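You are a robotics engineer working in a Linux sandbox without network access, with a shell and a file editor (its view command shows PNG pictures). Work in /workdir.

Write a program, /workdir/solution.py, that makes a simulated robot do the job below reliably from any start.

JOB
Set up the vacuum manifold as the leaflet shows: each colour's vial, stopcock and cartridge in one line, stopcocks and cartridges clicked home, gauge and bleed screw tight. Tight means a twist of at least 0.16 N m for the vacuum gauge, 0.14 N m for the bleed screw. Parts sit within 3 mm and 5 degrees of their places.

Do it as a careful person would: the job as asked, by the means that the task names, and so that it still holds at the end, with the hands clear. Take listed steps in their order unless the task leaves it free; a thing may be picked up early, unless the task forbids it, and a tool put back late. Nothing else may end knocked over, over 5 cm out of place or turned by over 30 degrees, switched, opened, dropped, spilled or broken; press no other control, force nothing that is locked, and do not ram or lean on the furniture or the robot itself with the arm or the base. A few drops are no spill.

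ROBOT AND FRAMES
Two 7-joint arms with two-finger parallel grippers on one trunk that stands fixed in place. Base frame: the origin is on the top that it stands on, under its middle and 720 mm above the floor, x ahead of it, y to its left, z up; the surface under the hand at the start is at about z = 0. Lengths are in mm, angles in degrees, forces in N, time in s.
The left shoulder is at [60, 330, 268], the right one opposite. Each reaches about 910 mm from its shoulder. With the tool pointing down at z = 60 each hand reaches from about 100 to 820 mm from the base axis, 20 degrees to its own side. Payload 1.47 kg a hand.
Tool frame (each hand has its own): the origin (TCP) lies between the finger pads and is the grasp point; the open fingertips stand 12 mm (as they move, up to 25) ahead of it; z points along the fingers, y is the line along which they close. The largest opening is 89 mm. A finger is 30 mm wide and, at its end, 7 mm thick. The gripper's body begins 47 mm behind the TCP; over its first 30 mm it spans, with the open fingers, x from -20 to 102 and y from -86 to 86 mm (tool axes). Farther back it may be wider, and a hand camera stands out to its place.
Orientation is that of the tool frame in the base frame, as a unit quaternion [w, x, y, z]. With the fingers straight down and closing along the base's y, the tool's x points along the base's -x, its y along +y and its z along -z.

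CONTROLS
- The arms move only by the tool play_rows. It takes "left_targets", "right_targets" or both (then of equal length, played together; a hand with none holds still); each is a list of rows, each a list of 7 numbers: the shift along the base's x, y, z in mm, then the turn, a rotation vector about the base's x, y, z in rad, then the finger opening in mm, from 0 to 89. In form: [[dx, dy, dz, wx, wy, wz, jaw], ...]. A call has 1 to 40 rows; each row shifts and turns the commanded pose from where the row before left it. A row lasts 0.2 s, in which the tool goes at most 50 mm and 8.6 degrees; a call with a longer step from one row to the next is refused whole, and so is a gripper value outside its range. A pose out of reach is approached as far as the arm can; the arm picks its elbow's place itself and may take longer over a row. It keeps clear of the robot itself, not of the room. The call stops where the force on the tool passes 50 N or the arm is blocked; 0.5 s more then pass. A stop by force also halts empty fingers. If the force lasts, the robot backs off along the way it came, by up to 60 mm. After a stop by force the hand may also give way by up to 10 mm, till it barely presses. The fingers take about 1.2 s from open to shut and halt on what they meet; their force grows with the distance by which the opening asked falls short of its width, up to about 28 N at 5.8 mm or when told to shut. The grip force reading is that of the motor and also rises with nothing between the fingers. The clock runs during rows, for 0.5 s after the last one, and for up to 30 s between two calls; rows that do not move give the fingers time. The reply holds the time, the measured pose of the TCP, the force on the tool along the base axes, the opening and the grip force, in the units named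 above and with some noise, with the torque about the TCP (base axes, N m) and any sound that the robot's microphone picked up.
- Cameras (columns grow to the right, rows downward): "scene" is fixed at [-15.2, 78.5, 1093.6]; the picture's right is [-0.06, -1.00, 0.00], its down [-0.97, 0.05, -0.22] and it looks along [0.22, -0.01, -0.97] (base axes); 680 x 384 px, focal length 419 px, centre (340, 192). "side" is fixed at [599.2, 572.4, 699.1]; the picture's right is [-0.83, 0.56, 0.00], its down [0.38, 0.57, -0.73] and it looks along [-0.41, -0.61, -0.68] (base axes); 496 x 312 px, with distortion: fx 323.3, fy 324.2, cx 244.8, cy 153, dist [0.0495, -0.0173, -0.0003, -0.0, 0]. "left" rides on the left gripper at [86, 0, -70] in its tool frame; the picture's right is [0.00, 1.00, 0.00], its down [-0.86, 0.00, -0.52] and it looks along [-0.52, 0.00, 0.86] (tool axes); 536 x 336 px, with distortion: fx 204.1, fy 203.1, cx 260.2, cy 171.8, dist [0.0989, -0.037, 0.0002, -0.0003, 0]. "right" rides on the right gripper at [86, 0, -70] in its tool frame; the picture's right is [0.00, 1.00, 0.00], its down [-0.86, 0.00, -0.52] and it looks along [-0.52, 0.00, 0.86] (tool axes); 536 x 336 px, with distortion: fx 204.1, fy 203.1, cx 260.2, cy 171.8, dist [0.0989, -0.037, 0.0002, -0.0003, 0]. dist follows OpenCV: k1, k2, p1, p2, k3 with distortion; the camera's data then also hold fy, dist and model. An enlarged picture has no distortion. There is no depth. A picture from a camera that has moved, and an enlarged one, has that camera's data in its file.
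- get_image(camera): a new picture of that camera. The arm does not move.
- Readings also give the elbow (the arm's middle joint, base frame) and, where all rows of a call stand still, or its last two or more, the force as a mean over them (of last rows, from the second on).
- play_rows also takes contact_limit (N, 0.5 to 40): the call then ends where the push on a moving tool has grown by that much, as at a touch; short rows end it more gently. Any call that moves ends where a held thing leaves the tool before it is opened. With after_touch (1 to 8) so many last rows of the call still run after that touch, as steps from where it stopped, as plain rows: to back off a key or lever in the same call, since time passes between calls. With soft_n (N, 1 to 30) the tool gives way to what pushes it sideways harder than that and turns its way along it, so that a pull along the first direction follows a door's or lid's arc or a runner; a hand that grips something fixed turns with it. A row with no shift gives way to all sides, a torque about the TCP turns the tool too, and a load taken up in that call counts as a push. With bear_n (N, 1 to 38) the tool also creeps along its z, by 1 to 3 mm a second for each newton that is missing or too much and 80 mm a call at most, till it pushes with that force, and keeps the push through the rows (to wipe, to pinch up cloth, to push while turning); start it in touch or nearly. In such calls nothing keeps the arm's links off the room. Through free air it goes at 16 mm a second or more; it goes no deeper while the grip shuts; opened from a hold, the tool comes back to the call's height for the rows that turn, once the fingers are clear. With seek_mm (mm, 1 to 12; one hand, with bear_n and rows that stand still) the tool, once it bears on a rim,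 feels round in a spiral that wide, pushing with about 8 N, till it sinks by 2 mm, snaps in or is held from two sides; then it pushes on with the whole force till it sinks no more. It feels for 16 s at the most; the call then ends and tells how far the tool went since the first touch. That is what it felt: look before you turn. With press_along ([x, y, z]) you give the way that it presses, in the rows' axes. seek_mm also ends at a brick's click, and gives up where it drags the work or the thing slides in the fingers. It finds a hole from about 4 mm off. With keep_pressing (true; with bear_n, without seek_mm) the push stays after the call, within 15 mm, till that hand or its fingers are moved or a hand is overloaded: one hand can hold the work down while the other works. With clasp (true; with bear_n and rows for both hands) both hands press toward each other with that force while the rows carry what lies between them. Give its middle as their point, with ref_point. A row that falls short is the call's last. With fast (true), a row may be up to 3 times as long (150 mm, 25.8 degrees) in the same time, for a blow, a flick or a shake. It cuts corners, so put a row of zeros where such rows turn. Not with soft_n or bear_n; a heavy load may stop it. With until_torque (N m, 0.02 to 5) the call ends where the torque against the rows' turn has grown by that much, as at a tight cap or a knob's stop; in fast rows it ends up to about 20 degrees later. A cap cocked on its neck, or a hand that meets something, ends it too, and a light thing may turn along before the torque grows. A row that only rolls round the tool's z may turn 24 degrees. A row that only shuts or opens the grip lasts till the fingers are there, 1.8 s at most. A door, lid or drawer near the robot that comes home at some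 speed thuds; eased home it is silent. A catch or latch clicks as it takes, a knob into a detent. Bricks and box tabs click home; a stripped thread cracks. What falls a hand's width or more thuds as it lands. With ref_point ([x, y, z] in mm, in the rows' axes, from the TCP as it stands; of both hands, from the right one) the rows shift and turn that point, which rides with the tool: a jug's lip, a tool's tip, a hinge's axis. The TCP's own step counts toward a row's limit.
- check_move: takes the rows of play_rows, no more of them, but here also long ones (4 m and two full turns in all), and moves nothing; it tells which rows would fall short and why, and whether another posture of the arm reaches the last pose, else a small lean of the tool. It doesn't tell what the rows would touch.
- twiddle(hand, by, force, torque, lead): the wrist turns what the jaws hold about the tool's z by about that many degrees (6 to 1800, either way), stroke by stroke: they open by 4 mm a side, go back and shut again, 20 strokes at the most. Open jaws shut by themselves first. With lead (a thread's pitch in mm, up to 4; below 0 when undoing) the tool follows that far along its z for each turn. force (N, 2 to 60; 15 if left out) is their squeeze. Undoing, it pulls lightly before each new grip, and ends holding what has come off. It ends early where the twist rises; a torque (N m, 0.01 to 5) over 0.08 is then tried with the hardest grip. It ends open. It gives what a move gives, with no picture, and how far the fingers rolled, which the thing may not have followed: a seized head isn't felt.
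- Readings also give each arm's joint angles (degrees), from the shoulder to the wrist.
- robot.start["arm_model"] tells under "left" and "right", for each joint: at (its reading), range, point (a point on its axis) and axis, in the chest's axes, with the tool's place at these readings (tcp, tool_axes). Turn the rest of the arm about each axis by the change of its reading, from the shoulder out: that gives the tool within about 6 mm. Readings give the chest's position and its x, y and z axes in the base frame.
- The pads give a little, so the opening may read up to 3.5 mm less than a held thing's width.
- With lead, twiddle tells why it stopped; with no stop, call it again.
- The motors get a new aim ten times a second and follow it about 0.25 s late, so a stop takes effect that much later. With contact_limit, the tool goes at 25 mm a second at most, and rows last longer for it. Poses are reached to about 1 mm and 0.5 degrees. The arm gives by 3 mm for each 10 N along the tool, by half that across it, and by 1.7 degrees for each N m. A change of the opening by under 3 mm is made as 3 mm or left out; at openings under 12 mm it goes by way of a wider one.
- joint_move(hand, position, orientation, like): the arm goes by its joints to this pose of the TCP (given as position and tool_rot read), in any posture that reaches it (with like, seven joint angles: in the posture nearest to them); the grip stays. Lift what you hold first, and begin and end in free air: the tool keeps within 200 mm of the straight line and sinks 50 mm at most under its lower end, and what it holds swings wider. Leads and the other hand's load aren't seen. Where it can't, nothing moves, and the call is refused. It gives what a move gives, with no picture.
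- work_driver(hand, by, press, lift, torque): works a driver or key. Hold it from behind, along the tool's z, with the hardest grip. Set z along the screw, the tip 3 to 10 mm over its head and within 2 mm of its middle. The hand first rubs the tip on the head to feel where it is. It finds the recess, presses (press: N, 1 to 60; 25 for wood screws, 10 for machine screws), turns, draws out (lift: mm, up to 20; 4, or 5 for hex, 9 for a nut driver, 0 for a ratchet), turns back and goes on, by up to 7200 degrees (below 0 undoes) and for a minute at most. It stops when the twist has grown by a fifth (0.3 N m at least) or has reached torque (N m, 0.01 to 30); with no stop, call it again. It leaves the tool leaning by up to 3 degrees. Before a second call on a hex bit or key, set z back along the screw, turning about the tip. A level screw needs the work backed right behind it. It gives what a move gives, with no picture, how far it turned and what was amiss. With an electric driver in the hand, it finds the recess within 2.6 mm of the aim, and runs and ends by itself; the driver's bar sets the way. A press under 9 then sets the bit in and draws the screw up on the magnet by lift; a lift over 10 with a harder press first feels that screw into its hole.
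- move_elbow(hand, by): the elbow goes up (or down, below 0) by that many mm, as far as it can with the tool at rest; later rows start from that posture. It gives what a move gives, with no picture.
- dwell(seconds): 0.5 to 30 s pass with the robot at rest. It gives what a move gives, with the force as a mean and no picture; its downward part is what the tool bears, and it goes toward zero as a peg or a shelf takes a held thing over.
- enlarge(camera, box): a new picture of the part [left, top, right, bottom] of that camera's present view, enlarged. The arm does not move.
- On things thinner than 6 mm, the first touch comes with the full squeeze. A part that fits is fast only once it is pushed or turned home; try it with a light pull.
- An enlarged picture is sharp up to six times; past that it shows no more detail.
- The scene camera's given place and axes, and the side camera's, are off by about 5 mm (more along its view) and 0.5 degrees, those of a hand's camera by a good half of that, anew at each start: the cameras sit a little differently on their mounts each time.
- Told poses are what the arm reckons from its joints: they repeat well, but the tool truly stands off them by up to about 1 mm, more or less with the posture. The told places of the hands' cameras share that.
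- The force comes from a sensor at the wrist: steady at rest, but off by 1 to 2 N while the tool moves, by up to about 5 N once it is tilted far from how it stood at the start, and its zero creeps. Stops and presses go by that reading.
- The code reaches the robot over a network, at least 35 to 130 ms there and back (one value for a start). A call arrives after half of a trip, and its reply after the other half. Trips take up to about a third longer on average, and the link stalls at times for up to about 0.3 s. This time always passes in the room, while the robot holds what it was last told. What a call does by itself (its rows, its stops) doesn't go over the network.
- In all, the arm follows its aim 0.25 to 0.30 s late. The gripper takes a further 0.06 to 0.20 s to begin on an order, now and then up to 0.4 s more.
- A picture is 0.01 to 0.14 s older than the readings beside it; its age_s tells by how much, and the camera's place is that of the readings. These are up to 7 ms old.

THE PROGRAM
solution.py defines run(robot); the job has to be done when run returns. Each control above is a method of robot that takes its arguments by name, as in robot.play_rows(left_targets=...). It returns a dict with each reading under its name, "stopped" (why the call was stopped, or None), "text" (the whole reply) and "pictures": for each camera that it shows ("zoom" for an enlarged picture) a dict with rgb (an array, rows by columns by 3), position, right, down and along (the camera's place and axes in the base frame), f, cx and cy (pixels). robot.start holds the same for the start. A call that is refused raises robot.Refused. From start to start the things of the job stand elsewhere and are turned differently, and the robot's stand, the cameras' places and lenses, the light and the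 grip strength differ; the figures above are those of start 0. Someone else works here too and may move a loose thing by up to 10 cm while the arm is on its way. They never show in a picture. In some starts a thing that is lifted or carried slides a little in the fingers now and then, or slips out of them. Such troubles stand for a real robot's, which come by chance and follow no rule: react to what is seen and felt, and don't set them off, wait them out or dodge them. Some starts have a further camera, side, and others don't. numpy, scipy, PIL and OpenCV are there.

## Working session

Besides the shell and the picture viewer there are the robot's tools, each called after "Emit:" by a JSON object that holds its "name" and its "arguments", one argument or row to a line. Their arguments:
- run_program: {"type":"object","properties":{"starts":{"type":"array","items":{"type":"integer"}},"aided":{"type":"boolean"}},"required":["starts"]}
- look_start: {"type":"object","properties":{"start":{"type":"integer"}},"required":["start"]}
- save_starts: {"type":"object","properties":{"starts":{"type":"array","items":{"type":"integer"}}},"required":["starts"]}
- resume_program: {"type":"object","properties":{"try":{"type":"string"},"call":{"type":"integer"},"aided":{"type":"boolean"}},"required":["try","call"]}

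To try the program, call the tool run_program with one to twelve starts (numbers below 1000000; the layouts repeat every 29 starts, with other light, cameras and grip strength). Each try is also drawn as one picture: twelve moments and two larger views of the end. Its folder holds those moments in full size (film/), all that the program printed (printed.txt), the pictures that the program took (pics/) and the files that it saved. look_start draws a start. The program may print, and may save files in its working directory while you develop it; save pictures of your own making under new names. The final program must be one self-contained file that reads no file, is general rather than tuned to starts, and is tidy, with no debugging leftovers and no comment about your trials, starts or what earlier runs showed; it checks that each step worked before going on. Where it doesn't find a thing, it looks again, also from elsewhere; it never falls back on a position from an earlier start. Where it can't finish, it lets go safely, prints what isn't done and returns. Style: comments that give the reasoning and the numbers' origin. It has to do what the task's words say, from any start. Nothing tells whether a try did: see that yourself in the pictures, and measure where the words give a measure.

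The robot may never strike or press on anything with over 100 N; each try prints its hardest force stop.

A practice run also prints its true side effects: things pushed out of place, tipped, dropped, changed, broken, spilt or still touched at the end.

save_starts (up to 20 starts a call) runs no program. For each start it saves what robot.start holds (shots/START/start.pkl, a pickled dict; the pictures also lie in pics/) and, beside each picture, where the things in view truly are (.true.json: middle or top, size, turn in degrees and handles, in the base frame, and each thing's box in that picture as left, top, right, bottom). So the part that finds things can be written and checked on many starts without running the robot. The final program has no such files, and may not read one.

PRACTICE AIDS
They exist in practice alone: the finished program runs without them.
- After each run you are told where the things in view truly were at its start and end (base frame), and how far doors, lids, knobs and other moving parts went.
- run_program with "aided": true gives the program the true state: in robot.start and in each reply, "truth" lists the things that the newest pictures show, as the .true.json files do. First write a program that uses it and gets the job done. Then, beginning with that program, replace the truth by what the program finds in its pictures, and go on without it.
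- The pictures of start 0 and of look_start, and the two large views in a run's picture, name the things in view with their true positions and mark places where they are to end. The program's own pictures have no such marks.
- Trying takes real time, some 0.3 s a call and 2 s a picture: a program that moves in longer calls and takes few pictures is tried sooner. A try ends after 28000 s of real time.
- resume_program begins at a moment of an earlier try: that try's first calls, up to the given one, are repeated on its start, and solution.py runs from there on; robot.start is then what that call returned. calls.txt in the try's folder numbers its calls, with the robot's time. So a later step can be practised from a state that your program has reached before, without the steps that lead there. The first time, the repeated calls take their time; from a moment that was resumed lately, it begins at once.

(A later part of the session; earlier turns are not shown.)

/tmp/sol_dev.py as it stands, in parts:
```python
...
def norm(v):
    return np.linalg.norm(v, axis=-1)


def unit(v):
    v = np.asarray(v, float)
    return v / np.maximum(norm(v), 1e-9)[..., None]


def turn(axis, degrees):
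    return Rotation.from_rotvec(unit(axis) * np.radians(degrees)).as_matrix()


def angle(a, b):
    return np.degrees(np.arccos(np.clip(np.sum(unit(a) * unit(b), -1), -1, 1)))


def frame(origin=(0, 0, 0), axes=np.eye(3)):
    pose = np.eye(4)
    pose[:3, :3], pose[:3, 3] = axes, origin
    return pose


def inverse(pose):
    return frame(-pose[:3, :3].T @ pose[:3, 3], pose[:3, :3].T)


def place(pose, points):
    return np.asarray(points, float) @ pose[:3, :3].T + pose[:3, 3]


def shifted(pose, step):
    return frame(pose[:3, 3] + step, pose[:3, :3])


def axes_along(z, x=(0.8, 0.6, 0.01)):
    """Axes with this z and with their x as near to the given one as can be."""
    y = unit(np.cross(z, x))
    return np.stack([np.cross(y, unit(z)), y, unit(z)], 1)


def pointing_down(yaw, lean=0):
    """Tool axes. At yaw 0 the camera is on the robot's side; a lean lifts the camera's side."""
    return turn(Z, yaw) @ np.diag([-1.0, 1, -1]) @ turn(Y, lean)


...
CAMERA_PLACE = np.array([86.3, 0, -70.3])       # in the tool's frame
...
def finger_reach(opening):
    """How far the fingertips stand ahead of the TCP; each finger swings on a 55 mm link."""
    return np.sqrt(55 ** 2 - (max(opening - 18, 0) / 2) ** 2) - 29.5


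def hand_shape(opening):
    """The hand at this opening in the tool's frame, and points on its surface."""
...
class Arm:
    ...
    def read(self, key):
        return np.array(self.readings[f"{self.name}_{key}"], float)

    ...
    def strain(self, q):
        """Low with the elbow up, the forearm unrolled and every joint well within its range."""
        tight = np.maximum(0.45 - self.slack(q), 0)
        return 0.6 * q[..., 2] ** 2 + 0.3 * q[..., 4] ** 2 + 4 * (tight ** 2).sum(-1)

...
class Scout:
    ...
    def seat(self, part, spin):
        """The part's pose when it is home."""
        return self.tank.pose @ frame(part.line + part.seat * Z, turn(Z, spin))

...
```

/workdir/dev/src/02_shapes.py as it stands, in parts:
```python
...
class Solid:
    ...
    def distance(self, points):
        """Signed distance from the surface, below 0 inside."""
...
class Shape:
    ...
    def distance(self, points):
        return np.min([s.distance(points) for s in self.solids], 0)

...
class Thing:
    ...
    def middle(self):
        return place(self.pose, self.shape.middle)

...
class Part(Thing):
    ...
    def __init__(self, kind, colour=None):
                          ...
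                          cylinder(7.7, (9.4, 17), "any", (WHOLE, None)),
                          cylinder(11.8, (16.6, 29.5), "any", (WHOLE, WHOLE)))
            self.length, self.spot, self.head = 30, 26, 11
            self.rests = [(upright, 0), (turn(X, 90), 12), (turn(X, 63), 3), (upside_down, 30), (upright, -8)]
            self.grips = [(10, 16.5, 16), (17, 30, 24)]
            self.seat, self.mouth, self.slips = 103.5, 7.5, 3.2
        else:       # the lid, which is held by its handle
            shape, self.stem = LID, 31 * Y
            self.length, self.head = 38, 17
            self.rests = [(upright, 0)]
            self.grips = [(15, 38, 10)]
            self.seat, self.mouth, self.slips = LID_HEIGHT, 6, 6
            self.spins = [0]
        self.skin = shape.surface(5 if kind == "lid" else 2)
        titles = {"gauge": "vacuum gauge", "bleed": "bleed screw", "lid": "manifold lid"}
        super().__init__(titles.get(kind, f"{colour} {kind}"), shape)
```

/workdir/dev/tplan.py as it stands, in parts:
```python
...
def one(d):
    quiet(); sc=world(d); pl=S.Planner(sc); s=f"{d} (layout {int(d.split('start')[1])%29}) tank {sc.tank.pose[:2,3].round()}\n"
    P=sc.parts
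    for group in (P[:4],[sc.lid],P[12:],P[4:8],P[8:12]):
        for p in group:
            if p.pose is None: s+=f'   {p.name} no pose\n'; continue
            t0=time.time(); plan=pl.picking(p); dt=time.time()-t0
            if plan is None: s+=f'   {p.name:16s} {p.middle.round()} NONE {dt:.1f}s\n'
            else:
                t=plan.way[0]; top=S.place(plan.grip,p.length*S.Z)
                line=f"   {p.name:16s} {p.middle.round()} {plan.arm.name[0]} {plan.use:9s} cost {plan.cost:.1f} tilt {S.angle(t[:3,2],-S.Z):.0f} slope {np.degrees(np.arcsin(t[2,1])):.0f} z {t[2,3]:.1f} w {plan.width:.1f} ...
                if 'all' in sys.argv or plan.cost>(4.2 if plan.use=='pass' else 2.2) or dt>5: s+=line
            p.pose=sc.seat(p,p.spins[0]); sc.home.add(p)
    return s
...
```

View /workdir/view/a.png

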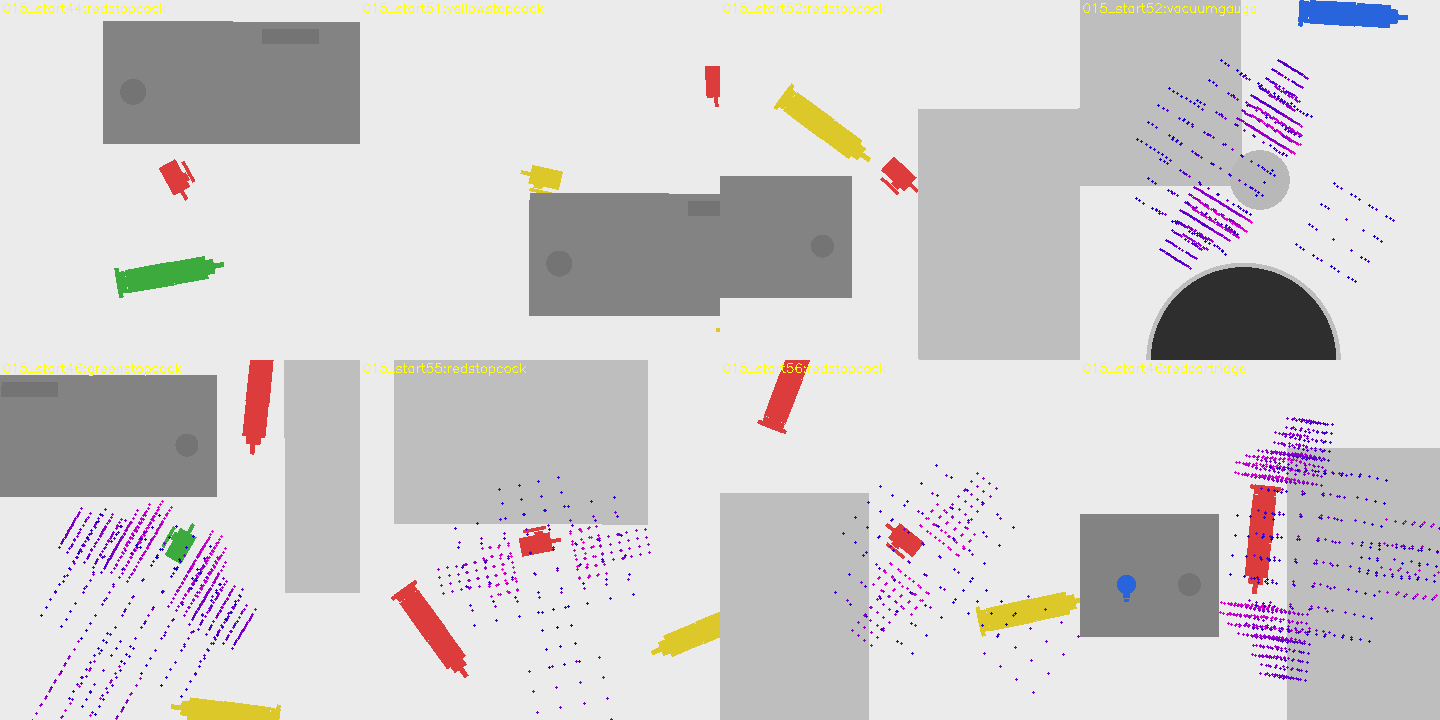

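```bash
cd /workdir && cat > dev/src/06_plan.py <<'E'

# ---------------------------------------------------------------------------------------------
# Choosing grips and poses
# ---------------------------------------------------------------------------------------------

TORQUES = {"gauge": 0.22, "bleed": 0.20}    # N m: those asked for, and 0.06 for the sensor's error
ROOMY = 7                                   # how far each open finger stands off the part
LIFT = 28                                   # takes a part out of the deepest hole, the vials' 20 mm
PITCHES = (0, 6, -6, 12, -12, 20, -20, 30, -30, 42, -42, 55, -55)   # at 55 the hand nears the bench


def cheapest(options, patience=150000):
    """The best of many options, of which only the promising ones are worked out; or None.

    Each option is a generator that yields its costs one by one, the quickly known first; a cost
    below 0 counts as none. It ends by returning its plan, a list of finer options, or nothing if
    it proves impossible.
    """
    order = itertools.count()
    queue = [(0, next(order), option) for option in options]
    while queue and next(order) < patience:
        cost, rank, option = heapq.heappop(queue)
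        try:
            heapq.heappush(queue, (cost + max(next(option), 0), rank, option))
        except StopIteration as end:
            if isinstance(end.value, SimpleNamespace):
                end.value.cost = cost
                return end.value
            for finer in end.value or ():
                heapq.heappush(queue, (cost, next(order), finer))
    return None


def hold(part, axes, tips):
    """What the fingers get with these axes and their tips' middle here, both in the part's frame.

    Gives the grip, the width, how long the line of contact is, and how far the pads' nearest and
    farthest edges lie from the part's top; None if they miss or would meet something wider first.
    Pads that close askew to the axis only have to cover the part's middle.
    """
    skin, askew = (part.skin - tips) @ axes, abs(axes[2, 1]) > 0.05
    for start, end, width in [(part.spot - 1, part.spot + 1, 80)] if askew else part.grips:
        under = (np.abs(skin[:, :2]) < (15.5, width / 2 + 12)).all(1) & (skin[:, 2] < 0.5)
        heights = np.arange(start, end + 0.1, 0.5)
        line = (part.stem + heights[:, None] * Z - tips) @ axes
        inside = np.min([16 - np.abs(line[:, 0]), -line[:, 2], 32 + line[:, 2]], 0)     # the pad's edges
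        met = heights[inside > 2]
        if len(met) > 4 and under.any() and np.ptp(skin[under, 1]) < width + 1.5:
            low, high = skin[under, 1].min(), skin[under, 1].max()
            tool = frame(tips + axes @ (0, (low + high) / 2, -finger_reach(high - low)), axes)
            return SimpleNamespace(
                grip=inverse(tool), width=high - low, depth=part.length - met[0] + 2,
                contact=min(2 * inside.min(), 16 - np.abs(line[:, 0]).max()) if askew else np.ptp(met),
                bare=part.length - part.skin[under, 2].max())
    return None


def top_hold(part, roll, depth):
    return hold(part, pointing_down(roll), part.stem + (part.length - depth) * Z)


class Planner:
    """Works out how to pick a part up, pass it over, set it in or lay it aside."""

    def __init__(self, scout):
        self.scout, self.room, self.arms = scout, scout.room, scout.arms
        self.failures = []      # part, arm and tool pose of each attempt that went wrong
        self.known = {}         # slow answers, which hold till something is moved

    def once(self, key, work):
        if key not in self.known:
            self.known[key] = work()
        return self.known[key]

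    def postures(self, arm, way):
        """The postures down a way that leads out; ways within about 12 mm share them."""
        key = tuple(np.round(np.r_[way[0][:3, :2].ravel() * 20, way[0][:3, 3] / 12, way[-1][2, 3] / 12]))
        return self.once((arm, key), lambda: arm.postures(way[::-1]))

    def clearance(self, tool, points, part):
        return self.room.distance(place(tool, points), (part,), 20).min()

    def way_out(self, tool, points, part, step):
        """Poses from the tool's out to free air, by this step and then up; and their clearance."""
        way = [tool, shifted(tool, step)]
        gaps = [self.clearance(shifted(tool, step * k), points, part)
                for k in np.linspace(0, 1, int(norm(step) / 14) + 2)]
        for rise in range(18, 150, 18):
            if gaps[-1] > 14 or min(gaps) < 0 or (rise > 75 and gaps[-1] > 8):
                break
            way.append(shifted(way[1], rise * Z))
            gaps.append(self.clearance(way[-1], points, part))
        return way[:2] + way[-1:], min(gaps)

    def distrust(self, part, arm, tool):
        """A cost for trying again what has gone wrong before."""
        return sum(1.5 for p, a, t in self.failures if p is part and a is arm
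                   and norm(t[:3, 3] - tool[:3, 3]) < 40 and angle(t[:3, :3].T, tool[:3, :3].T).max() < 20)

    @staticmethod
    def slant_limit(part):
        """A screw is turned about the tool's axis. Other parts may be held somewhat aslant."""
        return 5 if part.kind in TORQUES else 31

    def seating(self, arm, part, grip, width):
        """How the arm sets the part in with this grip, or None."""
        if angle(grip[:3, 2], -Z) > self.slant_limit(part):
            return None
        points = hand_shape(width + 2 * ROOMY)[1]
        rise = max(part.seat + part.mouth, 92) - part.seat + 20       # over its hole and the tank's rim
        # Round parts get their turn from the hand: count it from the line along which that closes.
        start = np.degrees(np.arctan2(grip[1, 0], grip[1, 1])) if len(part.spins) > 1 else 0

        def option(spin):
            tool = self.scout.seat(part, spin) @ inverse(grip)
            # Best with the fingers closing along the tank or across it, as they then have most room.
            yield abs((self.scout.tank.pose[:3, :3].T @ tool[:3, 1])[:2].prod()) + self.distrust(part, arm, tool)
            way, gap = self.way_out(tool, points, part, rise * Z)
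            if gap < 1.5:
                return None
            yield 0.4 * (6 - gap)
            q = self.postures(arm, way)
            if q is None:
                return None
            yield arm.strain(q[-1]) - 0.3
            return SimpleNamespace(spin=spin, way=way, posture=q[0])

        return cheapest(option(start + spin) for spin in part.spins)

    def meeting(self, giver, part, grip, width):
        """Where and how the other hand takes the part over by its top, or None."""
        taker, (giver_shape, giver_points) = giver.other, hand_shape(width + 2 * ROOMY)

        def option(roll, depth):
            yield 0.15 * (part.head - depth)
            held = self.once((part, roll, depth), lambda: top_hold(part, roll, depth))
            # Pads that close along the stopcock's lever turn it square to them.
            yield 1.5 * (part.kind == "stopcock" and held.width < 16)
            relative, (shape, points) = grip @ inverse(held.grip), hand_shape(held.width + 2 * ROOMY)
            # The cameras see the part best, and are least in the way, from opposite sides.
            yield 0.4 * (1 - relative[2, 0])
            if min(giver_shape.distance(place(relative, points)).min(),
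                   shape.distance(place(inverse(relative), giver_points)).min()) < 1.8:
                return None
            seating = self.once((taker, part, roll * (len(part.spins) == 1)),
                                lambda: self.seating(taker, part, held.grip, held.width))
            if seating is None:
                return None
            yield 0.5 * (seating.cost - 0.5)
            return list(self.venues(giver, part, grip, giver_points, held, relative))

        rolls = range(0, 360, 90 if part.kind == "stopcock" else 30)
        return cheapest((option(roll, depth) for roll in rolls for depth in range(part.head, 5, -2)), 25000)

    def venues(self, giver, part, grip, points, held, relative):
        """Options for the two hands to meet: in a V, each from its own side, low over the bench."""
        taker, taking = giver.other, hand_shape(held.width + 2 * ROOMY)[1]
        # The V in the giver's frame: z is its middle, and x leads from the giver to the taker.
        vee = frame(place(grip, part.shape.middle), axes_along(-Z - relative[:3, 2] + 1e-3 * X, Z - relative[:3, 2]))

        def by_spot(spot):
            # What slips out should fall on the bench, and not far.
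            over_tank = self.scout.tank.distance(np.array([*spot[:2], 50])) < 50
            yield abs(spot[0] - 330) / 200 + abs(spot[1]) / 400 + (spot[2] - 170) / 200 + 0.6 * over_tank
            return [by_turns(spot, *turns) for turns in itertools.product((0, 30, -30), (0, 30, -30), (0, 20, -20))
                    if np.count_nonzero(turns) < 3]

        def by_turns(spot, lean, yaw, tip):
            yield (abs(lean) + abs(yaw) + 1.5 * abs(tip)) / 60
            tool = frame(spot, turn(Z, yaw - 90 * giver.side) @ turn(X, lean) @ turn(Y, tip)) @ inverse(vee)
            goal = tool @ relative
            before, after = goal @ frame(-110 * Z), tool @ frame(-80 * Z)
            for pose, hand in ((tool, points), (goal, taking), (before, taking), (after, points)):
                if self.clearance(pose, hand[::3], part) < 20 or place(pose, hand)[:, 2].min() < 60:
                    return None
            yield self.distrust(part, giver, tool)
            ours = self.postures(giver, [after, tool])
            theirs = ours and taker.postures([before, goal], ours[0])
            if not theirs:
                return None
            yield 0.5 * (giver.strain(ours[0]) + taker.strain(theirs[1]) - 2)
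            return SimpleNamespace(held=held, postures=(ours[0], theirs[0]), tool=tool)

        return map(by_spot, itertools.product((330, 400, 260), range(-200, 201, 100), (170, 240, 320)))

    def picking(self, part, aside=False):
        """The best way to pick the part up where it lies, with what has to follow; or None."""
        pose, axis = part.pose, part.pose[:3, 2]
        standing, floor = abs(axis[2]) > 0.95, max(place(pose, part.skin)[:, 2].min(), 0)
        plain = top_hold(part, 90, part.head)
        setters = [] if aside else [arm for arm in self.arms if part.kind in ("stopcock", "lid")
                                    or self.seating(arm, part, plain.grip, plain.width)]

        def by_direction(key, closing):
            if abs(closing[2]) > 0.44:      # beyond 26 degrees the lower finger can't get round the part
                return None
            ahead = turn(closing, key[1]) @ unit(closing * closing[2] - Z)
            yield (angle(ahead, -Z) / 28) ** 2 + 3 * abs(closing[2])
            axes, slant = np.stack([np.cross(closing, ahead), closing, ahead], 1), angle(ahead, -axis)
            along = abs(closing @ axis)
            # A part that is held askew may twist in the fingers, the more so the less square it is.
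            uses = [("lay aside", 8 + 4 * along * np.sqrt(1.001 - along ** 2), self.arms)]
            if along < 0.05 and slant < self.slant_limit(part):
                uses.append(("set in", slant / 20, setters))
            if along < 0.05 and slant > 60:
                uses.append(("pass", 1.5, [arm.other for arm in setters]))
            return [by_use(key, axes, margin, *use) for use in uses if use[2] for margin in (ROOMY, 3.5)]

        def by_use(key, axes, margin, use, cost, arms):
            yield cost + 0.2 * (ROOMY - margin)
            # The pads' middle is tried along the axis or, where they close askew, across the part.
            if abs(axes[:, 1] @ axis) < 0.05:
                width, span = part.grips[-1][2], part.length / 2 + 14
                anchors = place(pose, part.stem + (part.length / 2 + np.arange(-1, 1, 0.05)[:, None] * span) * Z)
            else:
                width = part.length
                anchors = place(pose, part.spot * Z) + np.arange(-14, 15, 2)[:, None] * unit(np.cross(axes[:, 1], Z))
            # The pads reach up to 10 mm past the axis, and stay 1.2 mm over what the part rests on.
            sag = 15 * abs(axes[2, 0]) + (width / 2 + margin + 7) * abs(axes[2, 1])
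            past = np.minimum((anchors[:, 2:] - floor - 1.2 - sag) / -axes[2, 2], 10)
            return [by_place((*key, k), axes, margin, use, arms, tips)
                    for k, tips in enumerate(anchors + past * axes[:, 2])]

        def by_place(key, axes, margin, use, arms, tips):
            held = hold(part, pose[:3, :3].T @ axes, place(inverse(pose), tips))
            if held is None or (use == "pass" and held.bare < 8):
                return None
            yield 0.15 * (10 - held.contact)
            if use == "set in" or standing and axis[2] > 0:
                yield 0.1 * abs(held.depth - part.head)
            else:       # near its middle, and with room over its top for the other hand
                yield 0.02 * abs(part.length - held.bare - held.depth)
                yield 0.15 * (part.head + 3 - held.bare) * (use == "pass")
            tool, opening = pose @ inverse(held.grip), min(held.width + 2 * margin, 88)
            hand, points = hand_shape(opening)
            if self.clearance(tool, points, part) < 0.8 or hand.distance(place(held.grip, part.skin[::3])).min() < 1:
                return None
            way, gap = self.way_out(tool, points, part, -65 * axes[:, 2])
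            gap = min(gap, self.clearance(shifted(tool, LIFT * Z), points, part))
            if gap < 0.8:
                return None
            yield 0.4 * (6 - gap) + 1.0 * (gap < 2)
            sight = np.linspace(part.middle, place(way[1], CAMERA_PLACE), 20)[2:]
            yield 0.6 * (self.room.distance(sight, (part,)).min() < 3)
            plan = dict(use=use, grip=held.grip, width=held.width, opening=opening, way=way)
            return [by_arm(key, SimpleNamespace(arm=arm, **plan)) for arm in arms]

        def by_arm(key, plan):
            arm = plan.arm
            yield self.distrust(part, arm, plan.way[0]) + (arm.side * pose[1, 3] < 0) * min(abs(pose[1, 3]) / 500, 0.2)
            q = self.postures(arm, plan.way)
            if q is None:
                return None
            plan.posture = q[0]
            yield arm.strain(q[-1]) - 0.5
            if plan.use != "lay aside":
                work = self.seating if plan.use == "set in" else self.meeting
                alike = key[1:] if standing and len(part.spins) > 1 else key     # round parts have no heading
                sequel = self.once((arm, part, plan.use, alike), lambda: work(arm, part, plan.grip, plan.width))
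                if sequel is None:
                    return None
                yield 0.5 * (sequel.cost - 2)
            return plan

        if standing:
            rolls = {"lid": (90, 270), "stopcock": range(0, 360, 90)}.get(part.kind, range(0, 360, 15))
            closings = [turn(axis, roll) @ pose[:3, 0] for roll in rolls]
        else:
            # Across the axis. Where a wall leaves no room for that: end to end or, if stubby, any way.
            across = unit(np.cross(axis, Z))
            closings = [turn(axis, roll) @ across for roll in range(0, 360, 9)] + [axis, -axis]
            closings += [turn(Z, yaw) @ across for yaw in range(0, 360, 15) if yaw % 90 and part.length < 40]
        return cheapest(by_direction((k, pitch), closing) for k, closing in enumerate(closings) for pitch in PITCHES)

    def staging(self, arm):
        """Where the arm can lay its load down: on a clear patch that both hands reach. Or None."""
        part, points = arm.load, hand_shape(min(arm.gap + 2 * ROOMY, 89))[1]
        skin = place(arm.grip, part.skin[::3])
        # Lean the tool so that the part comes as near to a rest as it can.
        lean = min(range(-55, 56), key=lambda k: abs(k) / 20 + min(
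            abs(angle(pointing_down(0, k) @ arm.grip[:3, 2], Z) - angle(axes[:, 2], Z))
            for axes, height in part.rests if height >= 0))

        def by_spot(spot):
            yield norm(spot - (320, 0, 0)) / 250 + (110 - self.room.distance(spot[None], (part,), 110)[0]) / 25
            return [by_yaw(spot, yaw) for yaw in range(0, 360, 45)]

        def by_yaw(spot, yaw):
            axes = pointing_down(yaw, lean)
            lowest = min((skin @ axes[2]).min(), (points @ axes[2]).min() - 1)
            tool = frame((spot - axes @ skin.mean(0)) * (1, 1, 0) - lowest * Z, axes)
            way, gap = self.way_out(tool, np.r_[points, skin], part, 60 * Z)
            if gap < 6:
                return None
            yield 0.1 * (20 - gap) + self.distrust(part, arm, tool)
            q = self.postures(arm, way)
            if q is None:
                return None
            yield arm.strain(q[-1]) - 0.5 + 0.1 * np.abs(q[0] - arm.joints).max()
            return SimpleNamespace(way=way, posture=q[0])

        spots = np.array(list(itertools.product(range(160, 521, 30), range(-300, 301, 30), [8])), float)
        return cheapest(map(by_spot, spots))
E
python - <<'E'
s=open('/workdir/dev/tplan.py').read()
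s=s.replace("t0=time.time(); plan=pl.picking(p)","t0=time.time(); pl.known={}; plan=pl.picking(p)")
open('/workdir/dev/tplan.py','w').write(s)
s=open('/workdir/dev/src/02_shapes.py').read()
s=s.replace("self.length, self.head = 38, 17","self.length, self.spot, self.head = 38, 21, 17")
open('/workdir/dev/src/02_shapes.py','w').write(s)
E
OMP_NUM_THREADS=1 timeout 570 python dev/tplan.py
```

```text
015_start32 (layout 3) tank [329. -40.]
   red stopcock     [ 495. -249.    6.] r pass      cost 5.2 tilt 9 slope -9 z 29.6 w 15.6/23 top [-30.8   1.3  23.2] up 0 1.6s
   yellow stopcock  [ 401. -178.    6.] r lay aside cost 8.8 tilt 12 slope -0 z 29.3 w 18.1/32 top [ 8.2 -2.6 21.5] up 0 4.4s
   blue stopcock    [394. -48.   6.] r lay aside cost 11.0 tilt 20 slope -0 z 30.0 w 28.8/43 top [ 2.8 12.7 24. ] up 0 20.1s
   yellow cartridge [ 236. -109.    9.] l pass      cost 5.4 tilt 18 slope -18 z 31.9 w 16.2/23 top [26.4  0.  22.4] up 0 9.4s
   green cartridge  [ 271. -403.   14.] r pass      cost 3.5 tilt 21 slope -18 z 35.4 w 16.2/30 top [36.5 -0.  22.5] up 0 10.9s
015_start41 (layout 12) tank [280. -90.]
   bleed screw      [375. -89.  15.] r set in    cost 0.8 tilt 0 slope 0 z 43.5 w 23.6/38 top [-0.  -0.  13.5] up 0 11.0s
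   yellow stopcock  [ 348. -190.    6.] r lay aside cost 8.9 tilt 6 slope 0 z 27.9 w 27.6/42 top [-2.  13.8 21.8] up 54 3.8s
   blue stopcock    [  92. -412.    6.] r lay aside cost 11.3 tilt 42 slope 0 z 30.0 w 27.6/42 top [10.4 13.8 22.3] up 0 10.0s
   yellow cartridge [185. -23.   9.] r pass      cost 3.9 tilt 11 slope 9 z 31.6 w 16.2/30 top [46.5  0.  26.3] up 0 12.0s
015_start44 (layout 15) tank [330. 310.]
   vacuum gauge     [122. 100.  18.] l set in    cost 1.6 tilt 0 slope -0 z 47.5 w 39.8/54 top [-0.   0.  10.5] up 0 28.5s
   red stopcock     [265. 383.   6.] l lay aside cost 12.1 tilt 6 slope -0 z 28.1 w 21.0/35 top [-21.    5.7  23.9] up 72 21.8s
   yellow cartridge [432. 392.   9.] l lay aside cost 8.0 tilt 0 slope 0 z 26.7 w 16.1/30 top [36.5  0.  16.1] up 0 16.8s
015_start46 (layout 17) tank [331. 210.]
   green stopcock   [261. 110.   6.] r lay aside cost 8.9 tilt 6 slope -0 z 28.1 w 18.1/32 top [-5.6 -2.6 22.3] up 0 4.8s
   red cartridge    [354.  58.   9.] l lay aside cost 11.2 tilt 20 slope -3 z 25.2 w 72.6/87 top [  7.5 -36.3  14.6] up 0 24.8s
015_start48 (layout 19) tank [330. -40.]
   red stopcock     [ 486. -213.    6.] r pass      cost 4.2 tilt 9 slope 9 z 29.6 w 15.6/23 top [23.8 -1.3 23.2] up 0 1.7s
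015_start51 (layout 22) tank [330. 110.]
   yellow vial      [177. 412.  42.] r set in    cost 1.7 tilt 12 slope 0 z 87.8 w 16.6/24 top [1.3 0.  9.2] up 0 35.0s
   blue vial        [213. 441.  42.] l set in    cost 1.4 tilt 12 slope 0 z 87.8 w 16.6/31 top [-1.3  0.   9.2] up 0 22.1s
   manifold lid     [369. 301.  19.] l set in    cost 2.7 tilt 30 slope -0 z 45.6 w 10.0/24 top [ -2.9 -31.   10.5] up 0 0.7s
   yellow stopcock  [380. 228.   6.] l pass      cost 5.9 tilt 6 slope -0 z 28.1 w 18.1/32 top [-32.    2.6  25.1] up 54 1.3s
015_start52 (layout 23) tank [280.  10.]
   vacuum gauge     [ 180. -341.   18.] l lay aside cost 8.3 tilt 6 slope -0 z 47.4 w 39.8/54 top [-0.4 -0.  10.6] up 0 11.3s
   red stopcock     [ 318. -146.    6.] r lay aside cost 13.1 tilt 0 slope -0 z 26.5 w 26.5/41 top [-2.1 -8.7 20. ] up 54 18.8s
   blue stopcock    [ 166. -204.   12.] l lay aside cost 10.7 tilt 8 slope 8 z 30.0 w 18.3/32 top [ 8.6 -2.7 25.1] up 0 24.0s
   yellow cartridge [353. -97.   9.] r pass      cost 8.3 tilt 18 slope -18 z 32.0 w 16.2/23 top [26.4 -0.  22.4] up 0 12.3s
015_start55 (layout 26) tank [330. 209.]
   red stopcock     [214. -59.   6.] r lay aside cost 9.6 tilt 6 slope -0 z 27.9 w 27.6/42 top [-13.9  13.8  23. ] up 0 3.8s
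   blue cartridge   [425. -76.   9.] r lay aside cost 10.5 tilt 7 slope 3 z 22.6 w 72.6/87 top [13.9 36.3 15.2] up 0 9.8s
015_start56 (layout 27) tank [329.  61.]
   red stopcock     [ 383. -299.    6.] r lay aside cost 8.3 tilt 6 slope 0 z 28.1 w 18.1/32 top [-2.8 -2.6 22.1] up 0 2.3s
   yellow stopcock  [394. -46.   6.] r lay aside cost 10.8 tilt 6 slope 0 z 28.0 w 25.4/39 top [-5.9  7.1 22.3] up 54 12.4s
015_start57 (layout 28) tank [330. 110.]
   yellow vial      [174. 448.  42.] l set in    cost 1.6 tilt 20 slope -0 z 87.2 w 16.6/31 top [-2.2  0.   9.5] up 0 24.6s
   blue vial        [219. 449.  42.] l set in    cost 0.9 tilt 12 slope -0 z 87.8 w 16.6/31 top [-1.3 -0.   9.2] up 0 10.4s
   blue stopcock    [425. -70.   6.] r lay aside cost 8.7 tilt 0 slope 0 z 26.5 w 27.6/42 top [  8.  -13.8  20. ] up 0 2.1s
```

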